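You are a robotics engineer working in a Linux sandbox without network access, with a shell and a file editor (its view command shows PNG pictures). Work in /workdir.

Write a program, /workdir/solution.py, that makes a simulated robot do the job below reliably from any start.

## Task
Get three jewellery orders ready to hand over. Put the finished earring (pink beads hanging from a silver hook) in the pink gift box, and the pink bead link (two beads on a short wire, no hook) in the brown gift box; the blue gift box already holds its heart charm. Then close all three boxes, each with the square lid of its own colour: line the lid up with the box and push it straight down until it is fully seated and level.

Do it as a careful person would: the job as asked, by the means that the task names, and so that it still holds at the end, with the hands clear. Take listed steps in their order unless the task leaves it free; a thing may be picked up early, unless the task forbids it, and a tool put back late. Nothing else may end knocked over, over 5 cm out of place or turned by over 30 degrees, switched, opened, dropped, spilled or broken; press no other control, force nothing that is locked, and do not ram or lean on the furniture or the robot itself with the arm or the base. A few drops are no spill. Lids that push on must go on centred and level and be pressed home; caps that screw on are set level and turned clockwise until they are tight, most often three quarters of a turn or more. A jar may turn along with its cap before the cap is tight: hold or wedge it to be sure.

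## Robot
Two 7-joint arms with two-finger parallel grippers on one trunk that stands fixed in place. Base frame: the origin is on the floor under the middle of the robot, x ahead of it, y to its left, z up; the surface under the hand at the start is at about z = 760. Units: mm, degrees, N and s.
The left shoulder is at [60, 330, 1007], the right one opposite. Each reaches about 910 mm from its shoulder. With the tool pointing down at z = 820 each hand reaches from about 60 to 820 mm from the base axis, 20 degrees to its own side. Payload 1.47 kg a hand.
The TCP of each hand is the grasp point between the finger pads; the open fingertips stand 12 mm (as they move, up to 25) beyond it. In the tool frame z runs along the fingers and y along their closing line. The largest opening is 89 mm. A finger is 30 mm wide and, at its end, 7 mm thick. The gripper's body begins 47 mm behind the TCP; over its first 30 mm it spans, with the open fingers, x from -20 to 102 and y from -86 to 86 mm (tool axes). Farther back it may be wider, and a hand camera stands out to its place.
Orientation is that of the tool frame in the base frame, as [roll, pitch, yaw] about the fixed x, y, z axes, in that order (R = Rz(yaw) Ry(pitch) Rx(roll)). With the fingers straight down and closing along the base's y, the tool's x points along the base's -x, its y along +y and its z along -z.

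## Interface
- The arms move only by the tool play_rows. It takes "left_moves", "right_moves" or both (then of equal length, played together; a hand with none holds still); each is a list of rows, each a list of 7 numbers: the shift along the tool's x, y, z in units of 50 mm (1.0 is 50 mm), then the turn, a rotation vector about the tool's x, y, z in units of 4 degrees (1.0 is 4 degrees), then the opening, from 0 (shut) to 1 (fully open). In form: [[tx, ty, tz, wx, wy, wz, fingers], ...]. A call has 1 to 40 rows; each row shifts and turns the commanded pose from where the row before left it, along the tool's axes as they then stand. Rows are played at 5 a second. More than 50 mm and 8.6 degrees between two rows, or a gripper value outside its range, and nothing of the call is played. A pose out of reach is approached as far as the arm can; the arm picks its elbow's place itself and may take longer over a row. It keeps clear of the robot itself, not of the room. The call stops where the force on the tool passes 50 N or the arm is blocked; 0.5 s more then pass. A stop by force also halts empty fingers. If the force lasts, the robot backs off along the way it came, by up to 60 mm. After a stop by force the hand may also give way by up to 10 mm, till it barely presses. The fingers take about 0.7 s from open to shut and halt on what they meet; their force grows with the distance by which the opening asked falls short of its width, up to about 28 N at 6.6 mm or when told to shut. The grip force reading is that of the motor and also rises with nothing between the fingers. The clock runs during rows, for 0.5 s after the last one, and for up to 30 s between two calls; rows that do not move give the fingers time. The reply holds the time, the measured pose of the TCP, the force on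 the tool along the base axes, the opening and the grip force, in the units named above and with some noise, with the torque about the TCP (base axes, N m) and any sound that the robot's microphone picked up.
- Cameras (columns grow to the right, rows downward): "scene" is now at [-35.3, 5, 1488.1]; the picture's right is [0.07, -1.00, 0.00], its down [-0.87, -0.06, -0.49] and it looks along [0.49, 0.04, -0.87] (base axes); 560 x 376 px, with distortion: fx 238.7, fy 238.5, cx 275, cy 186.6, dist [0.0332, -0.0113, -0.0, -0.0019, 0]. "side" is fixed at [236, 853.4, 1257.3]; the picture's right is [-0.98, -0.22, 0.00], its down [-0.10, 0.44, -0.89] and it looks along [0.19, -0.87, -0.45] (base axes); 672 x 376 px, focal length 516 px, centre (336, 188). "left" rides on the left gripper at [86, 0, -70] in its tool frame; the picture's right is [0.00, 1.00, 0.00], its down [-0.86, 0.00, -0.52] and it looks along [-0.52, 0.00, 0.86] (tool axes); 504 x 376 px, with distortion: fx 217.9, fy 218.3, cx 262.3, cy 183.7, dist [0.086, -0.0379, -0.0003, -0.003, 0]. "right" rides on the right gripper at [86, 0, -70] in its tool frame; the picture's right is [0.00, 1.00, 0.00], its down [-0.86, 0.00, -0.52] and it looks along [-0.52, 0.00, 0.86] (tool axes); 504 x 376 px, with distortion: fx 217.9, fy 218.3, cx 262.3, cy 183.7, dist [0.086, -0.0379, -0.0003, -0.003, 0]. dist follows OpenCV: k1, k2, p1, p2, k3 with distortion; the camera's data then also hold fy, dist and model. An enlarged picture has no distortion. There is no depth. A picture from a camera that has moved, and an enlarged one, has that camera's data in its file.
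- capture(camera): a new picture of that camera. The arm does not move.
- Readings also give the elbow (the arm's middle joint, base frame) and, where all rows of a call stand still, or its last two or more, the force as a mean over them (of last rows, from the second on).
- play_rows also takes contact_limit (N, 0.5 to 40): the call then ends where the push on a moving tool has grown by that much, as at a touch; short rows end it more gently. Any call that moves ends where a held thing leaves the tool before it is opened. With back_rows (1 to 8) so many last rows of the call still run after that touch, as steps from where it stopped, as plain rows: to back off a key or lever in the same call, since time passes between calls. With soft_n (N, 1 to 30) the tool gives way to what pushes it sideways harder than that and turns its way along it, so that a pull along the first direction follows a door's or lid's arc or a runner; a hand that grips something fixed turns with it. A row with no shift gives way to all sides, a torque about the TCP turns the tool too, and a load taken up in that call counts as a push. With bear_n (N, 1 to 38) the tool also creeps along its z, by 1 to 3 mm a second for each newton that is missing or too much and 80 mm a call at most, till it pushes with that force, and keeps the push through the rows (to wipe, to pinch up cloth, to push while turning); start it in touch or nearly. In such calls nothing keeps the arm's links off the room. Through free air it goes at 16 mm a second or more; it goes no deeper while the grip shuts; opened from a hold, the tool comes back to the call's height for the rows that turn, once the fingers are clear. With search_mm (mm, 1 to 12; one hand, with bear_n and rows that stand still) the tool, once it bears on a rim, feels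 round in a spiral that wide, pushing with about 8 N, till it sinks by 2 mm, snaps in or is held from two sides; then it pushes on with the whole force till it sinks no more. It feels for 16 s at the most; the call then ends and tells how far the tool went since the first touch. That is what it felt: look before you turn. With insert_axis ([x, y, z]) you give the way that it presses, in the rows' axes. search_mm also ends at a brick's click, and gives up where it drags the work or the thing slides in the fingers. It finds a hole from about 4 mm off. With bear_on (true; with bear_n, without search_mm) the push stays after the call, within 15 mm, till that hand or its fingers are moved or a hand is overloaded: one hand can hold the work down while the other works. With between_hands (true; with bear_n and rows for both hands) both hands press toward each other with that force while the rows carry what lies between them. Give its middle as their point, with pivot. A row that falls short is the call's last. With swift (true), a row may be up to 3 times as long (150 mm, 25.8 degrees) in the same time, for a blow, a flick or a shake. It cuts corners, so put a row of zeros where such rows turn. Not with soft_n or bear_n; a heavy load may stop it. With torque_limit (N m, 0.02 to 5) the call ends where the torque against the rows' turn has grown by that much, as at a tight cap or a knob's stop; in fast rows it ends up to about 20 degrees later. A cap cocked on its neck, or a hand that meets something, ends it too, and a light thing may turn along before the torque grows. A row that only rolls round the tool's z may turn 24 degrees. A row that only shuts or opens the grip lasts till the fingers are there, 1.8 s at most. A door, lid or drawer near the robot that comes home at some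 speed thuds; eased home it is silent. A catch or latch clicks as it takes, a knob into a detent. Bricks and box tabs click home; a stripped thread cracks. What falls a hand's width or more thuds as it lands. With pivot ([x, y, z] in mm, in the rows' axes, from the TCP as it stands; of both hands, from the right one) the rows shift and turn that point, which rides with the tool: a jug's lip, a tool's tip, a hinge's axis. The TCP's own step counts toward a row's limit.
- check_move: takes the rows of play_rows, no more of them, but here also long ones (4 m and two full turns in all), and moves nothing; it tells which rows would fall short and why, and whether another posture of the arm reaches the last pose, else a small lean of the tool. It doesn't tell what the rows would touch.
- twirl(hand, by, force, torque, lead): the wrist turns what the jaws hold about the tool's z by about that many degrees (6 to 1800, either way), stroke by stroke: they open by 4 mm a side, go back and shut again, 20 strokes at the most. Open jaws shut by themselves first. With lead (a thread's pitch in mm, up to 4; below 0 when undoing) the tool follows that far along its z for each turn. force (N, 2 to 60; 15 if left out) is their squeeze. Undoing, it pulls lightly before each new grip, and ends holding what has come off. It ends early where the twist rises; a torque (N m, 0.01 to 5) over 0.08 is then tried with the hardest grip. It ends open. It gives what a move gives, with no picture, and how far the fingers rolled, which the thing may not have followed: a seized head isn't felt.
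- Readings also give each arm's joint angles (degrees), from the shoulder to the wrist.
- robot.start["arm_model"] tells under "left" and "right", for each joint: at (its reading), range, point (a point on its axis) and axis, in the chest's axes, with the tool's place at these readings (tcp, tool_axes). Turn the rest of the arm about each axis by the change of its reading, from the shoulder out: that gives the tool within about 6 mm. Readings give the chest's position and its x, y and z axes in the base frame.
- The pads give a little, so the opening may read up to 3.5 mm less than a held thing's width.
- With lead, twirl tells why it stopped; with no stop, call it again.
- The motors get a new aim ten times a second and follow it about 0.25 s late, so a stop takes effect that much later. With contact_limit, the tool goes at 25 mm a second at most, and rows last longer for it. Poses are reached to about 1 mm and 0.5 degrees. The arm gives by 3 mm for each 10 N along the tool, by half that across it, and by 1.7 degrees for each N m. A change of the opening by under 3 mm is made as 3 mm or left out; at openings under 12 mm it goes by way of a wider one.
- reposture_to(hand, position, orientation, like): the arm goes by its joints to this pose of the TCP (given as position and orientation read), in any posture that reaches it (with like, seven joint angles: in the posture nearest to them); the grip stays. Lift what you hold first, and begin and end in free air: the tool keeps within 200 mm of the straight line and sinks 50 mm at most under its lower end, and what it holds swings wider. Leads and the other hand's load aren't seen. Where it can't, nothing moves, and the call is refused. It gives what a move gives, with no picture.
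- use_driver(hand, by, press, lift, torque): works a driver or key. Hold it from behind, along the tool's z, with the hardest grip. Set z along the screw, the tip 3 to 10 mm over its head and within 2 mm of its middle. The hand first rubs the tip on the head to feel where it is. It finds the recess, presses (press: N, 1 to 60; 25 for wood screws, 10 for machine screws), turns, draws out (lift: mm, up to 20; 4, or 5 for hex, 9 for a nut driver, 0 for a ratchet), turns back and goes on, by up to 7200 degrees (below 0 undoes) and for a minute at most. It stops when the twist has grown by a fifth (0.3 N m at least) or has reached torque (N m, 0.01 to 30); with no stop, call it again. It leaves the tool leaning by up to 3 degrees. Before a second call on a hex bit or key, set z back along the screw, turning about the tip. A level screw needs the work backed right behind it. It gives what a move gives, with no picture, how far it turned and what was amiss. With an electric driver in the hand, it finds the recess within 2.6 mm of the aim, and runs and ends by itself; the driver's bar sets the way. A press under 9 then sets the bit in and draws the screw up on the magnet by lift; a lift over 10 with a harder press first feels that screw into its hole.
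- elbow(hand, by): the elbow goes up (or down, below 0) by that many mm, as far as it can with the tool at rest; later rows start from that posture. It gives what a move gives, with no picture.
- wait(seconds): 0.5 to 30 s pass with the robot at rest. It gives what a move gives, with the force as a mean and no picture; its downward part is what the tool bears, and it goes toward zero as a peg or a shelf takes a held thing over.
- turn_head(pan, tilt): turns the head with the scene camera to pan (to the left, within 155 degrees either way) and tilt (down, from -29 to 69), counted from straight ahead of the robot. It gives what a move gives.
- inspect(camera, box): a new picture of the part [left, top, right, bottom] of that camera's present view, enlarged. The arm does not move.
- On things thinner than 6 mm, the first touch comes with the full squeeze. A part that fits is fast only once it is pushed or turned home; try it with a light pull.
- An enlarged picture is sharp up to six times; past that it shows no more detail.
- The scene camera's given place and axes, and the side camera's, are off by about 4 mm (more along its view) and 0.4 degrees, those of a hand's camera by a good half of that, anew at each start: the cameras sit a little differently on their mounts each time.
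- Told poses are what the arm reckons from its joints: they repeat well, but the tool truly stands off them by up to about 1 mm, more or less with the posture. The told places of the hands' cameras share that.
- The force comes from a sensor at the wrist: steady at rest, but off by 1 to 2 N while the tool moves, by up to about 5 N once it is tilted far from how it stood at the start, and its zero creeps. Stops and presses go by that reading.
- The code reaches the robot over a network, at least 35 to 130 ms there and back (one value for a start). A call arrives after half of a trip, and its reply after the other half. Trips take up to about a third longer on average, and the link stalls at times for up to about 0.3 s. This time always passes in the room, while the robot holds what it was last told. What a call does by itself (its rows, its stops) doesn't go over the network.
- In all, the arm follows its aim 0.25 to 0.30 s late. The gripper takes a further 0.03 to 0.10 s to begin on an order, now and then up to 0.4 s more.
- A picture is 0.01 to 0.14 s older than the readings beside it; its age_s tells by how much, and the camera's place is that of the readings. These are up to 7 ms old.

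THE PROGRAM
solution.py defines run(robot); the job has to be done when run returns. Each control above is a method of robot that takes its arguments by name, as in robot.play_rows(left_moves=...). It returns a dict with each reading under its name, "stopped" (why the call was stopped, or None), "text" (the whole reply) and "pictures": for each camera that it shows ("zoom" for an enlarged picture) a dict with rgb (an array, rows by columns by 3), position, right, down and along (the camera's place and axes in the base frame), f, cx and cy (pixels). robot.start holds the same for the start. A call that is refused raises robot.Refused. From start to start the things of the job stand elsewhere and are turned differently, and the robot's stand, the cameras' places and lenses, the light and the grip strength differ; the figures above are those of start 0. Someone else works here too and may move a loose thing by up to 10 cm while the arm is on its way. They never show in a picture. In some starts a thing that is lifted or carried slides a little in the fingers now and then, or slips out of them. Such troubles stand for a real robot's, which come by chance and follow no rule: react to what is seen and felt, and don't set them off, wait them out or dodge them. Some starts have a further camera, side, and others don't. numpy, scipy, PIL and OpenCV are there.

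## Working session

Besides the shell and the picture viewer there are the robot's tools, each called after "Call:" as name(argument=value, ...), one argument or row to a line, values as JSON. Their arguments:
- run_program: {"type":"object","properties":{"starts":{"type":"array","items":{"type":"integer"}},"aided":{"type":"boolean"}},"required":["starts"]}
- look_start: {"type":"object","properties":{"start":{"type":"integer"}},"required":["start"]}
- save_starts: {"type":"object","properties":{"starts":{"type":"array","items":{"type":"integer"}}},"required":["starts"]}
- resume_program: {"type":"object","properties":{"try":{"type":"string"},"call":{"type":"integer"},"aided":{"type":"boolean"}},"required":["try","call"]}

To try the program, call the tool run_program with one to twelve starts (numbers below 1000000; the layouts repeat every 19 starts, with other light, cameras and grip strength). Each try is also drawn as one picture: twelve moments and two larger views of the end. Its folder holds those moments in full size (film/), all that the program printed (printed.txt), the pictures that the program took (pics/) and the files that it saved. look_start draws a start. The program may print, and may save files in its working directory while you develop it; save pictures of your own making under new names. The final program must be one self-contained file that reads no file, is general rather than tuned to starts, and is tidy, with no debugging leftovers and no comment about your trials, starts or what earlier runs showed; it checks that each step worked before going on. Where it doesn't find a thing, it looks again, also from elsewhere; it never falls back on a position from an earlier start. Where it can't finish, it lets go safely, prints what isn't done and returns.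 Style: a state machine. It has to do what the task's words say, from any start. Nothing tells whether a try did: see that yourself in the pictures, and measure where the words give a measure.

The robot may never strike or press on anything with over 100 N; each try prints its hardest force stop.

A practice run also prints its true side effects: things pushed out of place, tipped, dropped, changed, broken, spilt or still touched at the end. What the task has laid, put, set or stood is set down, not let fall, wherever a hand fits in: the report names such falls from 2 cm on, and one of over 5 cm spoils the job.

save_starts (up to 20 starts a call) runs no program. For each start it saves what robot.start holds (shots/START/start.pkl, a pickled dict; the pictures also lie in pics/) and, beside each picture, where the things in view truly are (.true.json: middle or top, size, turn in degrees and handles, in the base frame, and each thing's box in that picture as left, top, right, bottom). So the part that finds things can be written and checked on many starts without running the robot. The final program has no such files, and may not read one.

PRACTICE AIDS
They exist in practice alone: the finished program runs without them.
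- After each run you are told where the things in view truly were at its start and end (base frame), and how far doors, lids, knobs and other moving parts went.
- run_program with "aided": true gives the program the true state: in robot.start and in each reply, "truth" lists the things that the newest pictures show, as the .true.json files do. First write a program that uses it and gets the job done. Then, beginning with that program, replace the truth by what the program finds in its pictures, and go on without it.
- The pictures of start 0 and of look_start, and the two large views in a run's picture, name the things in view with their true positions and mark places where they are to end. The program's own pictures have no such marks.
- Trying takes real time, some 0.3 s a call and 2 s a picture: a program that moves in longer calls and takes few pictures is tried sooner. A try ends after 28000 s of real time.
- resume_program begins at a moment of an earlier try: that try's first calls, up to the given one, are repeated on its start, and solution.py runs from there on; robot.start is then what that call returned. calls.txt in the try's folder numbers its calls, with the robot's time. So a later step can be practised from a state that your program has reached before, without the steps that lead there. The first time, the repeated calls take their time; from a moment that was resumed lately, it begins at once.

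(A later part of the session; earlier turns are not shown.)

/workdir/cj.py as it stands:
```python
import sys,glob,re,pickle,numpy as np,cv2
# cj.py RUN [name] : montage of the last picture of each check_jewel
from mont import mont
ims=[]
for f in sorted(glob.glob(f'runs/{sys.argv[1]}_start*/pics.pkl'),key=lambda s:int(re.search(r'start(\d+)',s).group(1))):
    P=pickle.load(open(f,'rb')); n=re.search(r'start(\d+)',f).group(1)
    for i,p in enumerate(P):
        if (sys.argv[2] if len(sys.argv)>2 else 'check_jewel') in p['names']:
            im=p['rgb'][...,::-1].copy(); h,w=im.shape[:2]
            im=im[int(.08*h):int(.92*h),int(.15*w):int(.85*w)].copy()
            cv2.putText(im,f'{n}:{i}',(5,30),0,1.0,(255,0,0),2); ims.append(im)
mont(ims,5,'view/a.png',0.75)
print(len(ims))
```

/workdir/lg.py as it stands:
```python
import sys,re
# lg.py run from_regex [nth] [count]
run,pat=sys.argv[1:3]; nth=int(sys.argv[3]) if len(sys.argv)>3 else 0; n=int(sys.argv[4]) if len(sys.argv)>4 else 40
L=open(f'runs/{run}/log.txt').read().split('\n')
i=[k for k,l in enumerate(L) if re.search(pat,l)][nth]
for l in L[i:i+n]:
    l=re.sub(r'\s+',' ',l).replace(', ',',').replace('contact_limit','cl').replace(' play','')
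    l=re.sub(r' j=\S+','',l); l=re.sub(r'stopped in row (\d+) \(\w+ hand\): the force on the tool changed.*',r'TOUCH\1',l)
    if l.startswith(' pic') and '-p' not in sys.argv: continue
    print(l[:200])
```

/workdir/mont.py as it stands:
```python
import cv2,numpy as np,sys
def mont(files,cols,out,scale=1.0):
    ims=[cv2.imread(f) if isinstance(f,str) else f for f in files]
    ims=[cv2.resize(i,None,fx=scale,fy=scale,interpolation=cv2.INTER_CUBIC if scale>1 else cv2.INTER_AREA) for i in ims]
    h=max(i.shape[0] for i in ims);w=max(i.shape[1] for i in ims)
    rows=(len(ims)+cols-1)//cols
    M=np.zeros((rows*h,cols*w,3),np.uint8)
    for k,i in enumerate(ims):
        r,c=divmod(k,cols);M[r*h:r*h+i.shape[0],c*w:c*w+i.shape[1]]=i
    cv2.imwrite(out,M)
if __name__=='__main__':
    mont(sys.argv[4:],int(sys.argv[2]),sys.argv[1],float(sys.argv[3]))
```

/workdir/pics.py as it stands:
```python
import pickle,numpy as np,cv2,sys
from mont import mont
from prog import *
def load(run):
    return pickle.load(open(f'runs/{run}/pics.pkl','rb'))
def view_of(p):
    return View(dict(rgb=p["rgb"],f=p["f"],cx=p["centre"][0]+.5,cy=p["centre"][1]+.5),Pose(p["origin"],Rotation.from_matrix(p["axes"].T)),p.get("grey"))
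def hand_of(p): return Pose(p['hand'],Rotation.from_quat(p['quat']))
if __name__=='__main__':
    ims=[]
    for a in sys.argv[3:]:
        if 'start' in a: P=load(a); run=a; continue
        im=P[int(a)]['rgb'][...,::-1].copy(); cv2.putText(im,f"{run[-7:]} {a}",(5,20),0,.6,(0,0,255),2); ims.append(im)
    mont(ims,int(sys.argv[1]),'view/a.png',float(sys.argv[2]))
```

Call:
run_program(
  starts=[112,113,114,115,116,117,118,119,120,121,122,123],
)

```text
start 112: the program ran to its end; ended at 225 s after 175 calls; force stops 0; side effects: none; picture: runs/032_start112/film.png
truly, at the start (base frame, mm): gift box middle [377.0, -22.0, 773.0], turned -164.0 degrees; bead earring middle [518.0, -409.0, 761.0], turned 39.0 degrees; gift box middle [386.0, 106.0, 773.0], turned -160.0 degrees; gift box lid middle [511.0, -161.0, 766.0], turned 150.0 degrees; gift box lid middle [369.0, -228.0, 766.0], turned 72.0 degrees; gift box lid middle [408.0, 376.0, 766.0], turned 119.0 degrees; gift box middle [480.0, 110.0, 773.0], turned -90.0 degrees; sorting dish middle [650.0, -200.0, 772.0], turned -90.0 degrees; bead drop middle [530.0, -420.0, 763.0], turned to -60.6 degrees (shut -125.0, open 125.0); steel bangle middle [700.0, -285.0, 762.0], turned -90.0 degrees; brass bangle middle [670.0, -370.0, 762.0], turned -90.0 degrees; sponge middle [630.0, -480.0, 776.0]; round-nose pliers handle middle [582.0, -55.0, 766.0], turned to -0.0 degrees (shut 0.0, open 15.0); round-nose pliers middle [607.0, -52.0, 766.0], turned -90.0 degrees; heart charm middle [489.0, 110.0, 762.0], turned -90.0 degrees; heart charm middle [800.0, -122.0, 770.0], turned 20.0 degrees
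truly, at the end (base frame, mm): gift box middle [378.0, -21.0, 773.0], turned -164.0 degrees; gift box middle [386.0, 107.0, 773.0], turned -160.0 degrees; gift box lid middle [386.0, 107.0, 781.0], turned -160.0 degrees; gift box lid middle [378.0, -21.0, 781.0], turned 106.0 degrees; gift box lid middle [480.0, 109.0, 781.0], turned 90.0 degrees; gift box middle [480.0, 109.0, 773.0], turned -90.0 degrees; kitchen scale tare button middle [574.0, 615.0, 779.0], slid to -0.0 (shut 0.0, open 2.0); sponge middle [630.0, -480.0, 776.0]
truly, parts that move: bead drop turns from -125 (shut) to 125 (open) degrees: -60.6 at the start, -72.2 to -60.6 on the way, -65.6 at the end; round-nose pliers handle turns from 0 (shut) to 15 (open) degrees: -0 at the start, -0 to -0 on the way, -0 at the end; kitchen scale tare button slides from 0 (shut) to 2 (open) mm: -0 at the start, -0 to -0 on the way, -0 at the end; flat-nose pliers handle turns from 0 (shut) to 24 (open) degrees: -0 at the start, -0 to -0 on the way, -0 at the end
pink: the lid caught on the rim
Both pieces are packed and all three boxes are closed.

start 113: the program ran to its end; ended at 212 s after 158 calls; force stops 0; side effects: none; picture: runs/032_start113/film.png
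truly, at the start (base frame, mm): gift box middle [380.0, 30.0, 773.0], turned 17.0 degrees; bead earring middle [392.0, -335.0, 761.0], turned 92.0 degrees; gift box middle [514.0, -72.0, 773.0], turned 26.0 degrees; gift box lid middle [340.0, -74.0, 766.0], turned 7.0 degrees; gift box lid middle [522.0, -343.0, 766.0], turned 162.0 degrees; gift box lid middle [492.0, 309.0, 766.0], turned 16.0 degrees; gift box middle [480.0, 60.0, 773.0], turned -90.0 degrees; bead drop middle [408.0, -332.0, 763.0], turned to -60.6 degrees (shut -125.0, open 125.0); heart charm middle [489.0, 60.0, 762.0], turned -90.0 degrees; sorting dish middle [650.0, -250.0, 772.0], turned -90.0 degrees; round-nose pliers handle middle [582.0, -105.0, 766.0], turned to -0.0 degrees (shut 0.0, open 15.0); brass bangle middle [670.0, -420.0, 762.0], turned -90.0 degrees; round-nose pliers middle [607.0, -102.0, 766.0], turned -90.0 degrees; steel bangle middle [700.0, -335.0, 762.0], turned -90.0 degrees; sorting dish middle [630.0, 330.0, 772.0], turned -90.0 degrees; sponge middle [630.0, -530.0, 776.0]
truly, at the end (base frame, mm): gift box middle [380.0, 31.0, 773.0], turned 18.0 degrees; gift box middle [515.0, -71.0, 773.0], turned 26.0 degrees; gift box lid middle [516.0, -71.0, 781.0], turned -64.0 degrees; gift box lid middle [380.0, 32.0, 781.0], turned -72.0 degrees; gift box lid middle [481.0, 59.0, 781.0], turned -90.0 degrees; gift box middle [480.0, 59.0, 773.0], turned -90.0 degrees; kitchen scale tare button middle [574.0, 565.0, 779.0], slid to -0.0 (shut 0.0, open 2.0); sponge middle [630.0, -530.0, 776.0]
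truly, parts that move: bead drop turns from -125 (shut) to 125 (open) degrees: -60.6 at the start, -70.8 to -60.6 on the way, -66.8 at the end; round-nose pliers handle turns from 0 (shut) to 15 (open) degrees: -0 at the start, -0 to -0 on the way, -0 at the end; kitchen scale tare button slides from 0 (shut) to 2 (open) mm: -0 at the start, -0 to -0 on the way, -0 at the end; flat-nose pliers handle turns from 0 (shut) to 24 (open) degrees: -0 at the start, -0 to -0 on the way, -0 at the end; cleaner time key slides from 0 (shut) to 2 (open) mm: -0 at the start, -0 to -0 on the way, -0 at the end
Both pieces are packed and all three boxes are closed.

start 114: the program ran to its end; ended at 232 s after 170 calls; force stops 0; side effects: none; picture: runs/032_start114/film.png
truly, at the start (base frame, mm): gift box middle [344.0, -22.0, 773.0], turned -69.0 degrees; gift box middle [488.0, -68.0, 773.0], turned 152.0 degrees; gift box lid middle [429.0, -323.0, 766.0], turned 111.0 degrees; gift box lid middle [345.0, -160.0, 766.0], turned 160.0 degrees; gift box lid middle [360.0, 162.0, 766.0], turned 70.0 degrees; gift box middle [480.0, 160.0, 773.0], turned -90.0 degrees; heart charm middle [489.0, 160.0, 762.0], turned -90.0 degrees; bead drop middle [529.0, -296.0, 763.0], turned to -60.6 degrees (shut -125.0, open 125.0); round-nose pliers handle middle [582.0, -5.0, 766.0], turned to -0.0 degrees (shut 0.0, open 15.0); round-nose pliers middle [607.0, -2.0, 766.0], turned -90.0 degrees; sorting dish middle [650.0, -150.0, 772.0], turned -90.0 degrees; brass bangle middle [670.0, -320.0, 762.0], turned -90.0 degrees; sponge middle [630.0, -430.0, 776.0]; sorting dish middle [630.0, 430.0, 772.0], turned -90.0 degrees; steel bangle middle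 [700.0, -235.0, 762.0], turned -90.0 degrees
truly, at the end (base frame, mm): gift box middle [343.0, -21.0, 773.0], turned -69.0 degrees; gift box middle [490.0, -67.0, 773.0], turned 151.0 degrees; gift box lid middle [490.0, -66.0, 781.0], turned 151.0 degrees; gift box lid middle [344.0, -21.0, 781.0], turned -159.0 degrees; gift box lid middle [481.0, 159.0, 781.0], turned -90.0 degrees; gift box middle [481.0, 159.0, 773.0], turned -90.0 degrees; sponge middle [630.0, -430.0, 776.0]; sorting dish middle [630.0, 430.0, 772.0], turned -90.0 degrees; water jug middle [680.0, -575.0, 832.0], turned -70.0 degrees
truly, parts that move: bead drop turns from -125 (shut) to 125 (open) degrees: -60.6 at the start, -68.7 to 3 on the way, -16.2 at the end; round-nose pliers handle turns from 0 (shut) to 15 (open) degrees: -0 at the start, -0 to -0 on the way, -0 at the end; kitchen scale tare button slides from 0 (shut) to 2 (open) mm: -0 at the start, -0 to -0 on the way, -0 at the end; cleaner time key slides from 0 (shut) to 2 (open) mm: -0 at the start, -0 to -0 on the way, -0 at the end; cleaner start key slides from 0 (shut) to 2 (open) mm: -0 at the start, -0 to -0 on the way, -0 at the end; flat-nose pliers handle turns from 0 (shut) to 24 (open) degrees: -0 at the start, -0 to -0 on the way, -0 at the end
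Both pieces are packed and all three boxes are closed.

start 115: the program ran to its end; ended at 218 s after 166 calls; force stops 0; side effects: none; picture: runs/032_start115/film.png
truly, at the start (base frame, mm): gift box middle [379.0, 83.0, 773.0], turned -172.0 degrees; gift box middle [491.0, -14.0, 773.0], turned -89.0 degrees; gift box lid middle [498.0, -112.0, 766.0], turned 118.0 degrees; gift box lid middle [364.0, -8.0, 766.0], turned 87.0 degrees; gift box lid middle [420.0, 494.0, 766.0], turned 90.0 degrees; gift box middle [480.0, 160.0, 773.0], turned -90.0 degrees; heart charm middle [489.0, 160.0, 762.0], turned -90.0 degrees; round-nose pliers handle middle [582.0, -5.0, 766.0], turned to -0.0 degrees (shut 0.0, open 15.0); round-nose pliers middle [607.0, -2.0, 766.0], turned -90.0 degrees; sorting dish middle [650.0, -150.0, 772.0], turned -90.0 degrees
truly, at the end (base frame, mm): gift box middle [382.0, 82.0, 773.0], turned -172.0 degrees; gift box middle [492.0, -17.0, 773.0], turned -89.0 degrees; gift box lid middle [492.0, -17.0, 781.0], turned -179.0 degrees; gift box lid middle [382.0, 82.0, 781.0], turned 98.0 degrees; gift box lid middle [480.0, 159.0, 781.0], turned 0.0 degrees; gift box middle [480.0, 160.0, 773.0], turned -90.0 degrees; kitchen scale tare button middle [574.0, 665.0, 779.0], slid to -0.0 (shut 0.0, open 2.0); sponge middle [630.0, -430.0, 776.0]; sorting dish middle [630.0, 430.0, 772.0], turned -90.0 degrees; water jug middle [680.0, -575.0, 832.0], turned -70.0 degrees
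truly, parts that move: round-nose pliers handle turns from 0 (shut) to 15 (open) degrees: -0 at the start, -0 to -0 on the way, -0 at the end; kitchen scale tare button slides from 0 (shut) to 2 (open) mm: -0 at the start, -0 to -0 on the way, -0 at the end; flat-nose pliers handle turns from 0 (shut) to 24 (open) degrees: -0 at the start, -0 to -0 on the way, -0 at the end; cleaner time key slides from 0 (shut) to 2 (open) mm: -0 at the start, -0 to -0 on the way, -0 at the end; bead drop turns from -125 (shut) to 125 (open) degrees: -60.6 at the start, -60.6 to 32.4 on the way, -30.5 at the end; hook eye turns from 0 (shut) to 70 (open) degrees: -0 at the start, -0 to -0 on the way, -0 at the end
Both pieces are packed and all three boxes are closed.

start 116: the program ran to its end; ended at 216 s after 160 calls; force stops 0; side effects: none; picture: runs/032_start116/film.png
truly, at the start (base frame, mm): gift box middle [484.0, -137.0, 773.0], turned -130.0 degrees; gift box middle [387.0, 25.0, 773.0], turned -110.0 degrees; gift box lid middle [369.0, -221.0, 766.0], turned 11.0 degrees; gift box lid middle [473.0, -403.0, 766.0], turned -29.0 degrees; gift box lid middle [400.0, 371.0, 766.0], turned 8.0 degrees; gift box middle [480.0, 60.0, 773.0], turned -90.0 degrees; heart charm middle [489.0, 60.0, 762.0], turned -90.0 degrees; bead drop middle [527.0, -228.0, 763.0], turned to -60.6 degrees (shut -125.0, open 125.0); round-nose pliers handle middle [582.0, -105.0, 766.0], turned to -0.0 degrees (shut 0.0, open 15.0); round-nose pliers middle [607.0, -102.0, 766.0], turned -90.0 degrees; sorting dish middle [650.0, -250.0, 772.0], turned -90.0 degrees; sorting dish middle [630.0, 330.0, 772.0], turned -90.0 degrees; steel bangle middle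 [700.0, -335.0, 762.0], turned -90.0 degrees; brass bangle middle [670.0, -420.0, 762.0], turned -90.0 degrees
truly, at the end (base frame, mm): gift box middle [484.0, -137.0, 773.0], turned -130.0 degrees; gift box middle [388.0, 25.0, 773.0], turned -110.0 degrees; gift box lid middle [388.0, 25.0, 781.0], turned 70.0 degrees; gift box lid middle [485.0, -137.0, 781.0], turned 49.0 degrees; gift box lid middle [480.0, 59.0, 781.0], turned -90.0 degrees; gift box middle [480.0, 60.0, 773.0], turned -90.0 degrees; kitchen scale tare button middle [574.0, 565.0, 779.0], slid to -0.0 (shut 0.0, open 2.0); sponge middle [630.0, -530.0, 776.0]
truly, parts that move: bead drop turns from -125 (shut) to 125 (open) degrees: -60.6 at the start, -68.4 to -60.6 on the way, -64.1 at the end; round-nose pliers handle turns from 0 (shut) to 15 (open) degrees: -0 at the start, -0 to -0 on the way, -0 at the end; kitchen scale tare button slides from 0 (shut) to 2 (open) mm: -0 at the start, -0 to -0 on the way, -0 at the end; flat-nose pliers handle turns from 0 (shut) to 24 (open) degrees: -0 at the start, -0 to -0 on the way, -0 at the end; hook eye turns from 0 (shut) to 70 (open) degrees: -0 at the start, -0 to -0 on the way, -0 at the end; hook eye turns from 0 (shut) to 70 (open) degrees: -0 at the start, -0 to -0 on the way, -0 at the end; hook eye turns from 0 (shut) to 70 (open) degrees: -0 at the start, -0 to -0 on the way, -0 at the end; hook eye turns from 0 (shut) to 70 (open) degrees: -0 at the start, -0 to -0 on the way, -0 at the end
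Both pieces are packed and all three boxes are closed.

start 117: the program ran to its end; ended at 230 s after 165 calls; force stops 0; side effects: none; picture: runs/032_start117/film.png
truly, at the start (base frame, mm): bead link middle [613.0, 21.0, 763.0], turned -15.0 degrees; gift box middle [449.0, -136.0, 773.0], turned 149.0 degrees; bead earring middle [526.0, -240.0, 761.0], turned 7.0 degrees; gift box middle [475.0, 103.0, 773.0], turned -79.0 degrees; gift box lid middle [583.0, -110.0, 766.0], turned 144.0 degrees; gift box lid middle [448.0, -347.0, 766.0], turned -82.0 degrees; gift box lid middle [601.0, 492.0, 766.0], turned -147.0 degrees; gift box middle [580.0, 160.0, 773.0], turned -90.0 degrees; bead drop middle [531.0, -256.0, 763.0], turned to -60.6 degrees (shut -125.0, open 125.0); sponge middle [730.0, -430.0, 776.0]; brass bangle middle [770.0, -320.0, 762.0], turned -90.0 degrees; sorting dish middle [750.0, -150.0, 772.0], turned -90.0 degrees; steel bangle middle [800.0, -235.0, 762.0], turned -90.0 degrees; water jug middle [780.0, -575.0, 832.0], turned -70.0 degrees; heart charm middle [589.0, 160.0, 762.0], turned -90.0 degrees; round-nose pliers handle middle [682.0, -5.0, 766.0], turned to -0.0 degrees (shut 0.0, open 15.0)
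truly, at the end (base frame, mm): gift box middle [449.0, -137.0, 773.0], turned 149.0 degrees; gift box middle [475.0, 104.0, 773.0], turned -79.0 degrees; gift box lid middle [475.0, 104.0, 781.0], turned -169.0 degrees; gift box lid middle [449.0, -137.0, 781.0], turned -31.0 degrees; gift box lid middle [580.0, 159.0, 781.0], turned -90.0 degrees; gift box middle [580.0, 159.0, 773.0], turned -90.0 degrees
truly, parts that move: bead drop turns from -125 (shut) to 125 (open) degrees: -60.6 at the start, -67.4 to -60.6 on the way, -61.8 at the end; round-nose pliers handle turns from 0 (shut) to 15 (open) degrees: -0 at the start, -0 to -0 on the way, -0 at the end; cleaner time key slides from 0 (shut) to 2 (open) mm: -0 at the start, -0 to -0 on the way, -0 at the end; top drawer unit drawer slides from 0 (shut) to 455 (open) mm: 0 at the start, 0 to 0 on the way, 0 at the end; flat-nose pliers handle turns from 0 (shut) to 24 (open) degrees: -0 at the start, -0 to -0 on the way, -0 at the end; kitchen scale tare button slides from 0 (shut) to 2 (open) mm: -0 at the start, -0 to -0 on the way, -0 at the end
Both pieces are packed and all three boxes are closed.

start 118: the program ran to its end; ended at 223 s after 165 calls; force stops 1, the hardest at 50 N; side effects: none; picture: runs/032_start118/film.png
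truly, at the start (base frame, mm): gift box middle [469.0, -85.0, 773.0], turned 144.0 degrees; gift box middle [564.0, -234.0, 773.0], turned -78.0 degrees; gift box lid middle [565.0, -336.0, 766.0], turned -6.0 degrees; gift box lid middle [572.0, -111.0, 766.0], turned -82.0 degrees; gift box lid middle [601.0, 485.0, 766.0], turned 33.0 degrees; gift box middle [530.0, 110.0, 773.0], turned -90.0 degrees; bead drop middle [438.0, -340.0, 763.0], turned to -60.6 degrees (shut -125.0, open 125.0); heart charm middle [539.0, 110.0, 762.0], turned -90.0 degrees; round-nose pliers handle middle [632.0, -55.0, 766.0], turned to -0.0 degrees (shut 0.0, open 15.0); sorting dish middle [700.0, -200.0, 772.0], turned -90.0 degrees; round-nose pliers middle [657.0, -52.0, 766.0], turned -90.0 degrees
truly, at the end (base frame, mm): gift box middle [469.0, -85.0, 773.0], turned 145.0 degrees; gift box middle [564.0, -235.0, 773.0], turned -78.0 degrees; gift box lid middle [564.0, -235.0, 781.0], turned 12.0 degrees; gift box lid middle [469.0, -85.0, 781.0], turned 54.0 degrees; gift box lid middle [530.0, 109.0, 781.0], turned -90.0 degrees; gift box middle [531.0, 109.0, 773.0], turned -90.0 degrees; kitchen scale tare button middle [624.0, 615.0, 779.0], slid to -0.0 (shut 0.0, open 2.0)
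truly, parts that move: bead drop turns from -125 (shut) to 125 (open) degrees: -60.6 at the start, -60.6 to -17.4 on the way, -39.8 at the end; round-nose pliers handle turns from 0 (shut) to 15 (open) degrees: -0 at the start, -0 to -0 on the way, -0 at the end; kitchen scale tare button slides from 0 (shut) to 2 (open) mm: -0 at the start, -0 to -0 on the way, -0 at the end; top drawer unit drawer slides from 0 (shut) to 455 (open) mm: 0 at the start, 0 to 0 on the way, 0 at the end; cleaner time key slides from 0 (shut) to 2 (open) mm: -0 at the start, -0 to -0 on the way, -0 at the end; flat-nose pliers handle turns from 0 (shut) to 24 (open) degrees: -0 at the start, -0 to -0 on the way, -0 at the end
Both pieces are packed and all three boxes are closed.

start 119: the program ran to its end; ended at 228 s after 164 calls; force stops 0; side effects: none; picture: runs/032_start119/film.png
truly, at the start (base frame, mm): bead link middle [527.0, 206.0, 763.0], turned 67.0 degrees; gift box middle [342.0, 95.0, 773.0], turned -124.0 degrees; gift box middle [458.0, -1.0, 773.0], turned 100.0 degrees; gift box lid middle [485.0, -352.0, 766.0], turned 143.0 degrees; gift box lid middle [337.0, -167.0, 766.0], turned 28.0 degrees; gift box lid middle [377.0, 266.0, 766.0], turned -5.0 degrees; gift box middle [480.0, 110.0, 773.0], turned -90.0 degrees; heart charm middle [489.0, 110.0, 762.0], turned -90.0 degrees; round-nose pliers handle middle [582.0, -55.0, 766.0], turned to -0.0 degrees (shut 0.0, open 15.0); sorting dish middle [650.0, -200.0, 772.0], turned -90.0 degrees; round-nose pliers middle [607.0, -52.0, 766.0], turned -90.0 degrees; sorting dish middle [630.0, 380.0, 772.0], turned -90.0 degrees; steel bangle middle [700.0, -285.0, 762.0],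 turned -90.0 degrees; brass bangle middle [670.0, -370.0, 762.0], turned -90.0 degrees; sponge middle [630.0, -480.0, 776.0]; flat-nose pliers handle middle [784.0, 25.0, 764.0], turned to -0.0 degrees (shut 0.0, open 24.0)
truly, at the end (base frame, mm): bead link middle [342.0, 93.0, 765.0], turned -36.0 degrees; gift box middle [342.0, 94.0, 773.0], turned -125.0 degrees; gift box middle [458.0, -1.0, 773.0], turned 100.0 degrees; gift box lid middle [457.0, -1.0, 781.0], turned -170.0 degrees; gift box lid middle [342.0, 94.0, 781.0], turned 145.0 degrees; gift box lid middle [480.0, 109.0, 781.0], turned -90.0 degrees; gift box middle [480.0, 109.0, 773.0], turned -90.0 degrees; sponge middle [630.0, -480.0, 776.0]
truly, parts that move: round-nose pliers handle turns from 0 (shut) to 15 (open) degrees: -0 at the start, -0 to -0 on the way, -0 at the end; flat-nose pliers handle turns from 0 (shut) to 24 (open) degrees: -0 at the start, -0 to -0 on the way, -0 at the end; kitchen scale tare button slides from 0 (shut) to 2 (open) mm: -0 at the start, -0 to -0 on the way, -0 at the end; cleaner lid turns from 0 (shut) to 100 (open) degrees: -0 at the start, -0 to -0 on the way, -0 at the end; bead drop turns from -125 (shut) to 125 (open) degrees: -60.6 at the start, -66.4 to 7.6 on the way, -12.8 at the end
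Both pieces are packed and all three boxes are closed.

start 120: the program ran to its end; ended at 252 s after 174 calls; force stops 0; side effects: none; picture: runs/032_start120/film.png
truly, at the start (base frame, mm): gift box middle [374.0, 157.0, 773.0], turned 135.0 degrees; gift box middle [676.0, 6.0, 773.0], turned -82.0 degrees; gift box lid middle [512.0, -77.0, 766.0], turned -122.0 degrees; gift box lid middle [341.0, -187.0, 766.0], turned 71.0 degrees; gift box lid middle [510.0, 314.0, 766.0], turned -26.0 degrees; gift box middle [480.0, 110.0, 773.0], turned -90.0 degrees; heart charm middle [489.0, 110.0, 762.0], turned -90.0 degrees; sorting dish middle [630.0, 380.0, 772.0], turned -90.0 degrees; round-nose pliers handle middle [582.0, -55.0, 766.0], turned to -0.0 degrees (shut 0.0, open 15.0); round-nose pliers middle [607.0, -52.0, 766.0], turned -90.0 degrees; bead drop middle [468.0, -404.0, 763.0], turned to -60.6 degrees (shut -125.0, open 125.0); sorting dish middle [650.0, -200.0, 772.0], turned -90.0 degrees
truly, at the end (base frame, mm): gift box middle [375.0, 158.0, 773.0], turned 134.0 degrees; gift box middle [677.0, 7.0, 773.0], turned -82.0 degrees; gift box lid middle [676.0, 7.0, 781.0], turned 98.0 degrees; gift box lid middle [374.0, 158.0, 781.0], turned 44.0 degrees; gift box lid middle [480.0, 110.0, 781.0], turned -180.0 degrees; gift box middle [480.0, 110.0, 773.0], turned -90.0 degrees; kitchen scale tare button middle [574.0, 615.0, 779.0], slid to -0.0 (shut 0.0, open 2.0); sponge middle [630.0, -480.0, 776.0]
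truly, parts that move: round-nose pliers handle turns from 0 (shut) to 15 (open) degrees: -0 at the start, -0 to -0 on the way, -0 at the end; bead drop turns from -125 (shut) to 125 (open) degrees: -60.6 at the start, -68.7 to -7.9 on the way, -36 at the end; kitchen scale tare button slides from 0 (shut) to 2 (open) mm: -0 at the start, -0 to -0 on the way, -0 at the end; flat-nose pliers handle turns from 0 (shut) to 24 (open) degrees: -0 at the start, -0 to -0 on the way, -0 at the end; hook eye turns from 0 (shut) to 70 (open) degrees: -0 at the start, -0 to -0 on the way, -0 at the end; hook eye turns from 0 (shut) to 70 (open) degrees: -0 at the start, -0 to -0 on the way, -0 at the end; hook eye turns from 0 (shut) to 70 (open) degrees: -0 at the start, -0 to -0 on the way, -0 at the end; hook eye turns from 0 (shut) to 70 (open) degrees: -0 at the start, -0 to -0 on the way, -0 at the end
Both pieces are packed and all three boxes are closed.

start 121: the program ran to its end; ended at 196 s after 153 calls; force stops 0; side effects: none; picture: runs/032_start121/film.png
truly, at the start (base frame, mm): gift box middle [433.0, -281.0, 773.0], turned 170.0 degrees; gift box middle [578.0, -257.0, 773.0], turned -131.0 degrees; gift box lid middle [504.0, -387.0, 766.0], turned 135.0 degrees; gift box lid middle [540.0, -138.0, 766.0], turned -66.0 degrees; gift box lid middle [560.0, 251.0, 766.0], turned 34.0 degrees; gift box middle [530.0, 110.0, 773.0], turned -90.0 degrees; heart charm middle [539.0, 110.0, 762.0], turned -90.0 degrees; round-nose pliers handle middle [632.0, -55.0, 766.0], turned to -0.0 degrees (shut 0.0, open 15.0); round-nose pliers middle [657.0, -52.0, 766.0], turned -90.0 degrees; sorting dish middle [700.0, -200.0,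 772.0], turned -90.0 degrees
truly, at the end (base frame, mm): gift box middle [434.0, -280.0, 773.0], turned 170.0 degrees; gift box middle [568.0, -247.0, 773.0], turned -130.0 degrees; gift box lid middle [568.0, -248.0, 781.0], turned 140.0 degrees; gift box lid middle [434.0, -280.0, 781.0], turned -99.0 degrees; gift box lid middle [530.0, 109.0, 781.0], turned 0.0 degrees; gift box middle [531.0, 108.0, 773.0], turned -90.0 degrees
truly, parts that move: round-nose pliers handle turns from 0 (shut) to 15 (open) degrees: -0 at the start, -0 to -0 on the way, -0 at the end; kitchen scale tare button slides from 0 (shut) to 2 (open) mm: -0 at the start, -0 to -0 on the way, -0 at the end; cleaner time key slides from 0 (shut) to 2 (open) mm: -0 at the start, -0 to -0 on the way, -0 at the end; cleaner start key slides from 0 (shut) to 2 (open) mm: -0 at the start, -0 to -0 on the way, -0 at the end; cleaner lid turns from 0 (shut) to 100 (open) degrees: -0 at the start, -0 to -0 on the way, -0 at the end; bead drop turns from -125 (shut) to 125 (open) degrees: -43.9 at the start, -58.7 to -43.9 on the way, -54.5 at the end; flat-nose pliers handle turns from 0 (shut) to 24 (open) degrees: -0 at the start, -0 to -0 on the way, -0 at the end
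Both pieces are packed and all three boxes are closed.

start 122: the program ran to its end; ended at 220 s after 158 calls; force stops 0; side effects: none; picture: runs/032_start122/film.png
truly, at the start (base frame, mm): bead link middle [709.0, 261.0, 763.0], turned -119.0 degrees; gift box middle [514.0, -100.0, 773.0], turned -87.0 degrees; gift box middle [611.0, -122.0, 773.0], turned -20.0 degrees; gift box lid middle [575.0, -401.0, 766.0], turned 58.0 degrees; gift box lid middle [542.0, -269.0, 766.0], turned -177.0 degrees; gift box lid middle [505.0, 181.0, 766.0], turned 118.0 degrees; gift box middle [580.0, 60.0, 773.0], turned -90.0 degrees; heart charm middle [589.0, 60.0, 762.0], turned -90.0 degrees; round-nose pliers handle middle [682.0, -105.0, 766.0], turned to -0.0 degrees (shut 0.0, open 15.0); round-nose pliers middle [707.0, -102.0, 766.0], turned -90.0 degrees
truly, at the end (base frame, mm): bead link middle [513.0, -98.0, 765.0], turned 93.0 degrees; gift box middle [514.0, -100.0, 773.0], turned -87.0 degrees; gift box middle [610.0, -121.0, 773.0], turned -20.0 degrees; gift box lid middle [610.0, -122.0, 781.0], turned 160.0 degrees; gift box lid middle [515.0, -100.0, 781.0], turned -87.0 degrees; gift box lid middle [580.0, 60.0, 781.0], turned 90.0 degrees; gift box middle [580.0, 60.0, 773.0], turned -90.0 degrees
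truly, parts that move: round-nose pliers handle turns from 0 (shut) to 15 (open) degrees: -0 at the start, -0 to -0 on the way, -0 at the end; bead drop turns from -125 (shut) to 125 (open) degrees: -60.6 at the start, -69.4 to -60.6 on the way, -68.2 at the end; cleaner time key slides from 0 (shut) to 2 (open) mm: -0 at the start, -0 to -0 on the way, -0 at the end; cleaner start key slides from 0 (shut) to 2 (open) mm: -0 at the start, -0 to -0 on the way, -0 at the end; top drawer unit drawer slides from 0 (shut) to 455 (open) mm: 0 at the start, 0 to 0 on the way, 0 at the end; flat-nose pliers handle turns from 0 (shut) to 24 (open) degrees: -0 at the start, -0 to -0 on the way, -0 at the end; kitchen scale tare button slides from 0 (shut) to 2 (open) mm: -0 at the start, -0 to -0 on the way, -0 at the end; pin end turns from 0 (shut) to 85 (open) degrees: -0 at the start, -0 to -0 on the way, -0 at the end
Both pieces are packed and all three boxes are closed.

start 123: the program ran to its end; ended at 231 s after 164 calls; force stops 0; side effects: none; picture: runs/032_start123/film.png
truly, at the start (base frame, mm): gift box middle [483.0, -109.0, 773.0], turned 165.0 degrees; gift box middle [475.0, 80.0, 773.0], turned -61.0 degrees; gift box lid middle [634.0, -26.0, 766.0], turned -11.0 degrees; gift box lid middle [472.0, -212.0, 766.0], turned -105.0 degrees; gift box lid middle [613.0, 420.0, 766.0], turned 3.0 degrees; gift box middle [580.0, 110.0, 773.0], turned -90.0 degrees; heart charm middle [589.0, 110.0, 762.0], turned -90.0 degrees; round-nose pliers handle middle [682.0, -55.0, 766.0], turned to -0.0 degrees (shut 0.0, open 15.0); round-nose pliers middle [707.0, -52.0, 766.0], turned -90.0 degrees; sorting dish middle [750.0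, -200.0, 772.0], turned -90.0 degrees
truly, at the end (base frame, mm): gift box middle [483.0, -108.0, 773.0], turned 165.0 degrees; gift box middle [475.0, 80.0, 773.0], turned -61.0 degrees; gift box lid middle [475.0, 80.0, 781.0], turned -61.0 degrees; gift box lid middle [483.0, -108.0, 781.0], turned -105.0 degrees; gift box lid middle [580.0, 109.0, 781.0], turned -90.0 degrees; gift box middle [580.0, 109.0, 773.0], turned -90.0 degrees
truly, parts that move: round-nose pliers handle turns from 0 (shut) to 15 (open) degrees: -0 at the start, -0 to -0 on the way, -0 at the end; cleaner time key slides from 0 (shut) to 2 (open) mm: -0 at the start, -0 to -0 on the way, -0 at the end; top drawer unit drawer slides from 0 (shut) to 455 (open) mm: 0 at the start, 0 to 0 on the way, 0 at the end; cleaner lid turns from 0 (shut) to 100 (open) degrees: -0 at the start, -0 to -0 on the way, -0 at the end; bead drop turns from -125 (shut) to 125 (open) degrees: -60.6 at the start, -60.6 to -20.9 on the way, -51 at the end; flat-nose pliers handle turns from 0 (shut) to 24 (open) degrees: -0 at the start, -0 to -0 on the way, -0 at the end; kitchen scale tare button slides from 0 (shut) to 2 (open) mm: -0 at the start, -0 to -0 on the way, -0 at the end
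Both pieces are packed and all three boxes are closed.
```

```bash
cd /workdir; python3 ev.py 032 2>&1 | cut -c1-200 | tail -30; grep -B6 -A3 "limit at" runs/032_start118/log.txt | cut -c1-230; python3 cj.py 032 | tail -3
```

```text
032_start112 push_lid [pink] caught  SHIFT (0.26 -0.01 0.61 | -0.56 2.02 -0.10) 2.32 share 0.97 settle -0.09 -0.01 -0.94
032_start115 find_lid [pink] jump41
032_start117 pick_lid [brown] LEFT op=73.9/0.6; find_lid [blue] none55
032_start119 find_lid [blue] jump19; find_lid [blue] none55; find_lid [blue] jump79
032_start120 find_lid [brown] none55; find_lid [brown] jump71
032_start123 align_lid [brown] none50; align_lid [blue] jump6
    jewels [([438.5, -340.5], -29, 0.67, 286)]
    grasp [-6. -0.  0.] turn 0 opening 18.0
     21.3 play r n=2  pos=[438.0, -340.7, 825.1] rpy=[-0.4, 0.0, -29.1] F=[-0.1, 0.2, 0.3] T=[-0.03, -0.01, 0.0] op=17.6/0.1 j=-94,48,94,142,-59,60,-110 
     22.1 play r n=1  pos=[433.3, -338.5, 825.0] rpy=[0.1, 0.2, -29.1] F=[0.1, 0.0, 0.1] T=[-0.01, 0.03, 0.01] op=17.6/0.0 j=-95,48,95,143,-59,60,-109 
     24.1 play r n=7 {'contact_limit': 3.0} pos=[433.4, -336.8, 794.3] rpy=[0.1, 0.2, -28.6] F=[-0.2, -0.1, 0.4] T=[0.0, -0.02, 0.01] op=17.6/0.1 j=-91,48,88,143,-63,56,-108 
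     27.0 play r n=14 {'contact_limit': 2.5} pos=[432.6, -338.2, 785.4] rpy=[-0.1, -0.5, -28.5] F=[-0.9, 0.0, 1.7] T=[-0.01, -0.01, -0.01] op=17.6/0.1 j=-90,48,86,143,-64,55,-108 stopped in row 12 (right hand): the force on the to
     28.1 play r n=2  pos=[432.9, -338.5, 785.7] rpy=[-0.1, -0.5, -28.6] F=[-0.2, 0.1, 0.0] T=[-0.05, -0.03, 0.0] op=5.5/26.2 j=-90,48,86,143,-64,55,-108 stopped in row 1 (right hand): the force on the tool passed its limit at 50 
     29.5 play r n=4  pos=[432.9, -338.4, 805.9] rpy=[-0.1, -0.5, -28.6] F=[0.1, 0.1, -0.1] T=[-0.02, 0.01, 0.0] op=5.5/26.1 j=-92,48,90,143,-61,58,-109 
   jewel (438.50 -340.50 763.00 | 0.00 0.00 -28.84) 0.67 286
== put_jewel ['earring']
26
```

View /workdir/view/a.png

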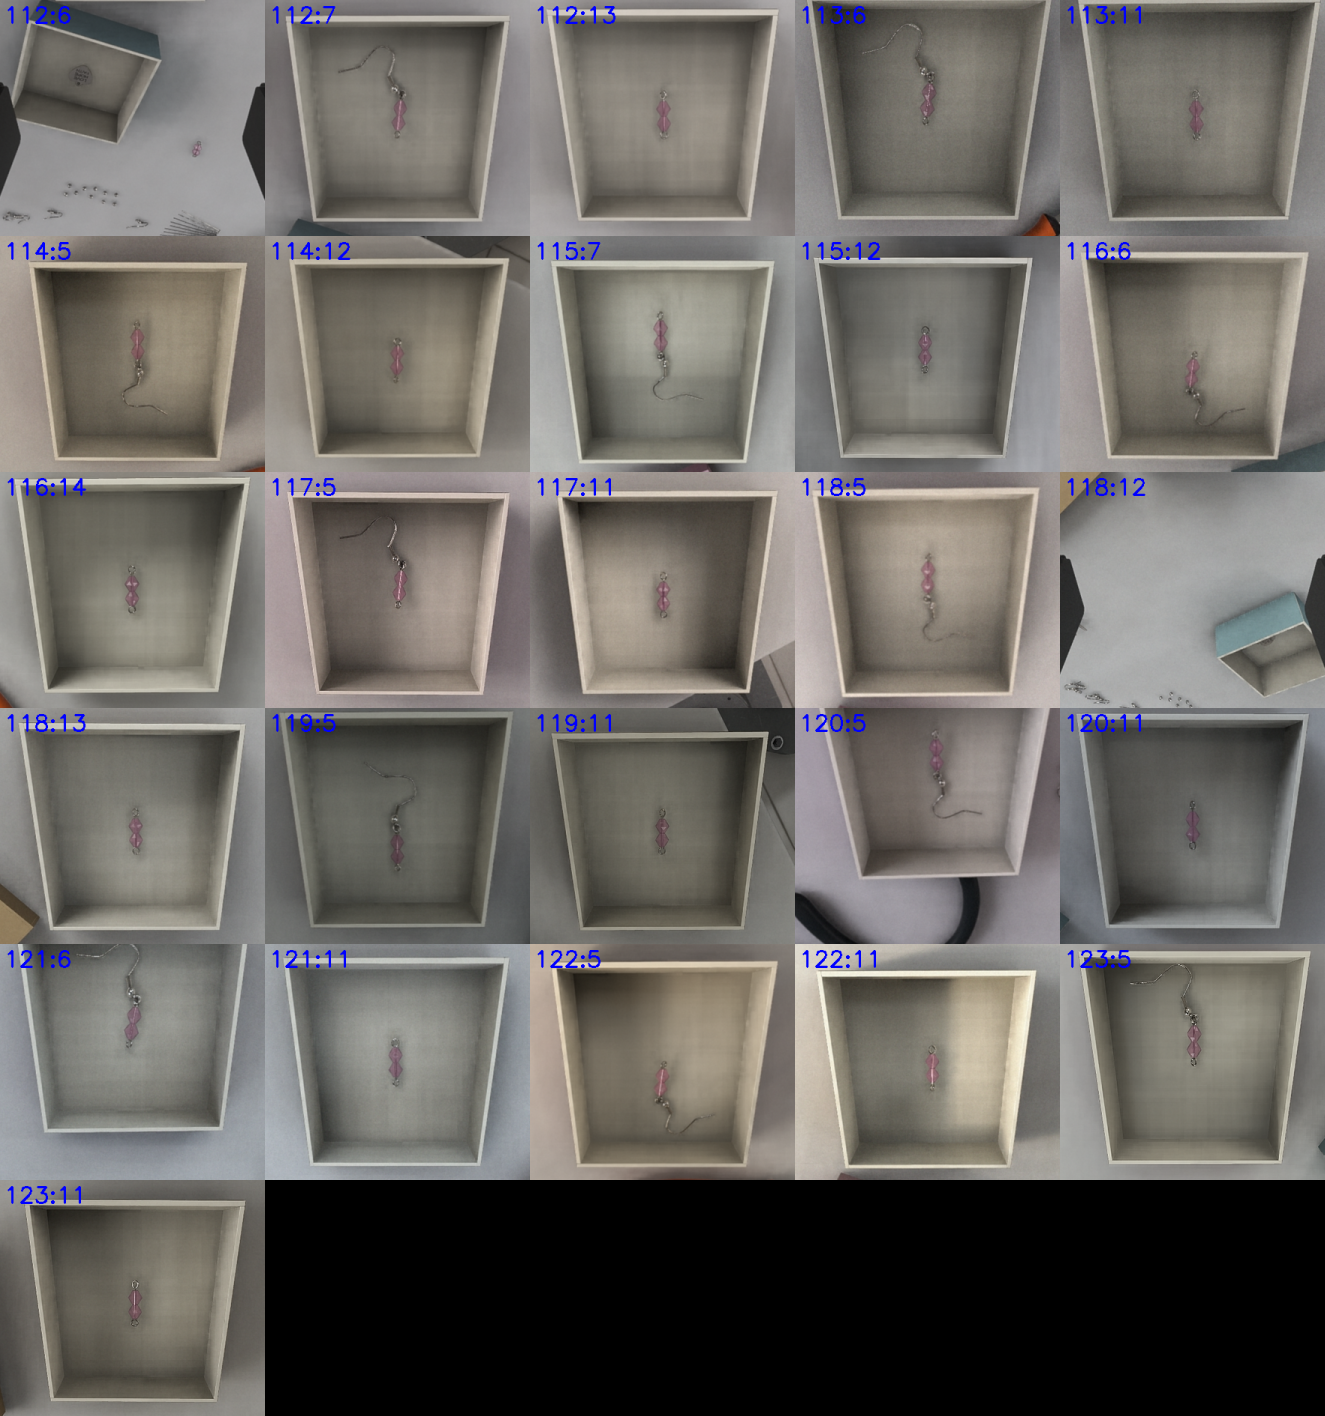

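```bash
cd /workdir && grep -n -E "sight_box|^==|  box |jewel " runs/032_start121/log.txt | cut -c1-170 | head -40; python3 lg.py 032_start121 "== put_jewel" 1 22 2>/dev/null | cut -c1-210 | tail -16
```

```text
1:== survey ['earring']
6:== choose ['earring']
7:== find_jewel ['earring']
13:   jewel (742.00 -357.00 763.00 | 0.00 0.00 -136.20) 0.43 1745
14:== pick_jewel ['earring']
27:   jewel (742.50 -358.00 763.00 | 0.00 0.00 -148.36) 0.46 1735
28:== put_jewel ['earring']
30:    pic 4 ['look', 'sight_box', '_sight_box']
31:    sight_box 50 (579.04 -257.93 786.56 | 0.00 0.00 49.49)
33:    pic 5 ['look', 'sight_box', '_sight_box']
34:    sight_box 50 (579.20 -257.93 786.52 | 0.00 0.00 49.48)
42:   box (579.20 -257.93 786.52 | 0.00 0.00 -40.52) in_hand None
43:== check_jewel ['earring']
47:== choose ['link']
48:== find_jewel ['link']
52:   jewel (592.00 -4.50 763.00 | 0.00 0.00 -70.71) 0.77 0
53:== pick_jewel ['link']
64:   jewel (591.50 -4.50 763.00 | 0.00 0.00 -71.09) 0.78 0
65:== put_jewel ['link']
67:    pic 9 ['look', 'sight_box', '_sight_box']
68:    sight_box 50 (433.16 -282.11 785.96 | 0.00 0.00 80.63)
70:    pic 10 ['look', 'sight_box', '_sight_box']
71:    sight_box 50 (433.10 -281.95 786.13 | 0.00 0.00 80.60)
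77:   box (433.10 -281.95 786.13 | 0.00 0.00 -99.40) in_hand None
78:== check_jewel ['link']
82:== choose ['pink']
83:== find_lid ['pink']
91:== pick_lid ['pink']
98:== align_lid ['pink']
100:    pic 14 ['look', 'sight_box', '_sight_box']
102:    sight_box 50 (568.77 -248.61 786.52 | 0.00 0.00 50.53)
104:    pic 15 ['look', 'sight_box', '_sight_box']
106:    sight_box 50 (568.60 -248.58 786.32 | 0.00 0.00 50.50)
114:   box (568.60 -248.58 786.32 | 0.00 0.00 -39.50) in_hand (-0.03 0.04 -7.71 | -0.26 0.07 -0.05)
115:== push_lid ['pink']
122:== press_lid ['pink']
128:== check_lid ['pink']
132:== choose ['brown']
133:== find_lid ['brown']
141:== pick_lid ['brown']
 sight_box 50 (433.16 -282.11 785.96 | 0.00 0.00 80.63)
 67.8 r n=1 pos=[427.3,-321.6,820.1] rpy=[0.3,0.1,-99.5] F=[-0.1,-0.1,-0.1] T=[0.01,-0.01,-0.01] op=6.0/21.6 
 sight_box 50 (433.10 -281.95 786.13 | 0.00 0.00 80.60)
 69.2 r n=3 pos=[433.6,-277.6,821.9] rpy=[-0.3,0.0,-99.5] F=[0.1,0.0,0.0] T=[0.01,0.0,-0.01] op=6.0/22.4 
 71.4 r n=8 {'cl': 3.0} pos=[433.7,-278.6,791.6] rpy=[0.3,0.1,-99.4] F=[-0.2,0.1,0.0] T=[-0.01,-0.02,-0.01] op=6.0/22.1 
 73.7 r n=9 {'cl': 3.0} pos=[433.9,-278.6,786.6] rpy=[-0.2,0.0,-99.4] F=[0.1,-0.1,0.5] T=[0.0,-0.01,0.0] op=6.0/22.4 TOUCH9
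 75.7 r n=2 pos=[433.9,-278.5,786.8] rpy=[-0.2,0.1,-99.4] F=[-0.9,-0.3,3.5] T=[-0.02,0.04,-0.01] op=14.7/0.1 
 77.3 r n=5 pos=[433.4,-278.6,843.9] rpy=[0.1,-0.5,-99.4] F=[0.1,0.2,0.0] T=[-0.03,0.01,-0.01] op=14.7/0.2 
 box (433.10 -281.95 786.13 | 0.00 0.00 -99.40) in_hand None
== check_jewel ['link']
 78.9 r n=2 pos=[423.3,-340.9,845.7] rpy=[0.1,0.2,-99.4] F=[0.0,0.0,0.1] T=[-0.01,0.01,0.0] op=88.8/0.1 
 jewels [([433.1,-281.0],82,0.77,0)]
== choose ['pink']
== find_lid ['pink']
 81.5 r n=8 pos=[504.0,-390.8,834.8] rpy=[0.1,-0.2,-44.7] F=[-0.2,0.4,0.0] T=[-0.05,-0.03,-0.01] op=88.8/0.1 
 sight_lid find_lid 55 (504.94 -388.10 772.41 | -0.01 0.07 45.62)
```

```bash
cd /workdir && sed -n 20,46p runs/032_start121/log.txt | cut -c1-200 | sed 's/j=.*stopped/ stopped/'; python3 pics.py 4 0.66 032_start121 3 4 5 6
```

```text
    grasp [0. 0. 0.] turn 0 opening 18.0
     21.6 play r n=2  pos=[742.4, -357.5, 825.0] rpy=[0.1, -0.1, -136.4] F=[-0.1, -0.2, -0.1] T=[0.03, 0.0, 0.0] op=18.0/0.1 j=-26,61,46,61,-42,73,-29 
     22.6 play r n=2  pos=[742.0, -357.9, 826.0] rpy=[0.1, -0.2, -148.1] F=[0.1, 0.0, 0.0] T=[0.0, 0.01, -0.01] op=18.0/0.2 j=-26,60,44,61,-40,72,-18 
     24.6 play r n=7 {'contact_limit': 3.0} pos=[743.1, -358.1, 793.0] rpy=[-0.3, 0.1, -148.5] F=[0.2, 0.3, 0.1] T=[-0.05, 0.02, 0.0] op=18.0/0.1 j=-26,64,45,62,-43,70,-16 
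     26.1 play r n=12 {'contact_limit': 2.5} pos=[742.6, -358.4, 790.9] rpy=[-0.3, 0.1, -148.5] F=[0.1, 0.0, 0.5] T=[0.01, 0.01, 0.0] op=18.0/0.0  stopped in row 5 (right hand
     27.4 play r n=2  pos=[742.6, -358.4, 791.1] rpy=[-0.3, 0.1, -148.5] F=[0.1, 0.1, 0.5] T=[0.01, 0.01, 0.0] op=5.7/22.5 j=-26,64,45,62,-43,70,-16 
     28.8 play r n=4  pos=[742.6, -358.9, 810.9] rpy=[-0.3, 0.1, -148.5] F=[0.0, 0.1, -0.1] T=[-0.01, 0.01, -0.03] op=5.7/22.2 j=-26,62,45,61,-42,71,-16 
   jewel (742.50 -358.00 763.00 | 0.00 0.00 -148.36) 0.46 1735
== put_jewel ['earring']
     32.8 play r n=17  pos=[608.3, -285.4, 843.2] rpy=[-0.1, -0.5, -40.2] F=[0.0, 0.0, 0.0] T=[-0.01, 0.01, -0.01] op=5.7/22.2 j=-52,50,71,104,-52,67,-103 
    pic 4 ['look', 'sight_box', '_sight_box']
    sight_box 50 (579.04 -257.93 786.56 | 0.00 0.00 49.49)
     33.8 play r n=1  pos=[610.4, -283.6, 842.3] rpy=[0.0, 0.3, -40.8] F=[0.0, 0.0, 0.0] T=[0.01, 0.02, 0.0] op=5.7/22.1 j=-51,50,70,104,-52,66,-102 
    pic 5 ['look', 'sight_box', '_sight_box']
    sight_box 50 (579.20 -257.93 786.52 | 0.00 0.00 49.48)
     35.2 play r n=3  pos=[581.1, -260.3, 844.1] rpy=[0.2, 0.0, -40.3] F=[-0.4, -0.4, -0.2] T=[0.05, -0.05, 0.0] op=5.7/21.9 j=-54,48,74,110,-52,65,-98 
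     38.6 play r n=14 {'contact_limit': 3.0} pos=[581.2, -258.9, 791.7] rpy=[-0.1, -0.4, -40.7] F=[0.1, 0.1, 0.0] T=[-0.01, 0.02, 0.0] op=5.7/21.8 j=-50,52,68,111,-56,60,-96 
     40.0 play r n=9 {'contact_limit': 3.0} pos=[581.2, -260.4, 791.0] rpy=[-0.1, -0.4, -40.7] F=[0.1, 0.1, 0.1] T=[-0.02, 0.02, 0.0] op=5.7/22.3  stopped in row 4 (right han
     42.6 play r n=10 {'bear_n': 3} pos=[571.1, -250.5, 790.4] rpy=[-0.1, -0.3, -40.7] F=[0.5, -0.8, 2.4] T=[0.0, -0.04, -0.02] op=5.7/22.5 j=-50,51,68,113,-56,59,-94 
     43.6 play r n=5 {'contact_limit': 3.0} pos=[570.8, -250.2, 790.4] rpy=[-0.1, -0.4, -40.7] F=[0.0, 0.0, 0.6] T=[0.02, 0.02, -0.01] op=5.7/22.2  stopped in row 2 (right ha
     44.9 play r n=2  pos=[570.9, -250.1, 790.4] rpy=[0.3, 0.0, -40.7] F=[-0.1, 0.1, 0.1] T=[-0.01, -0.01, -0.01] op=14.7/0.0 j=-50,50,68,113,-56,59,-94 
     46.3 play r n=4  pos=[570.7, -250.7, 845.0] rpy=[-0.3, -0.1, -40.8] F=[0.3, 0.3, 0.2] T=[-0.05, 0.03, -0.01] op=14.7/0.0 j=-54,46,74,112,-50,63,-97 
   box (579.20 -257.93 786.52 | 0.00 0.00 -40.52) in_hand None
== check_jewel ['earring']
     47.3 play r n=2  pos=[624.8, -296.3, 845.1] rpy=[0.0, 0.1, -40.2] F=[0.2, 0.2, 0.1] T=[-0.02, 0.03, -0.02] op=88.5/0.0 j=-50,51,70,100,-52,68,-105 
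    pic 6 ['look', 'check_jewel', 'g']
    jewels [([568.2, -247.4], 128, 0.76, 86)]
```

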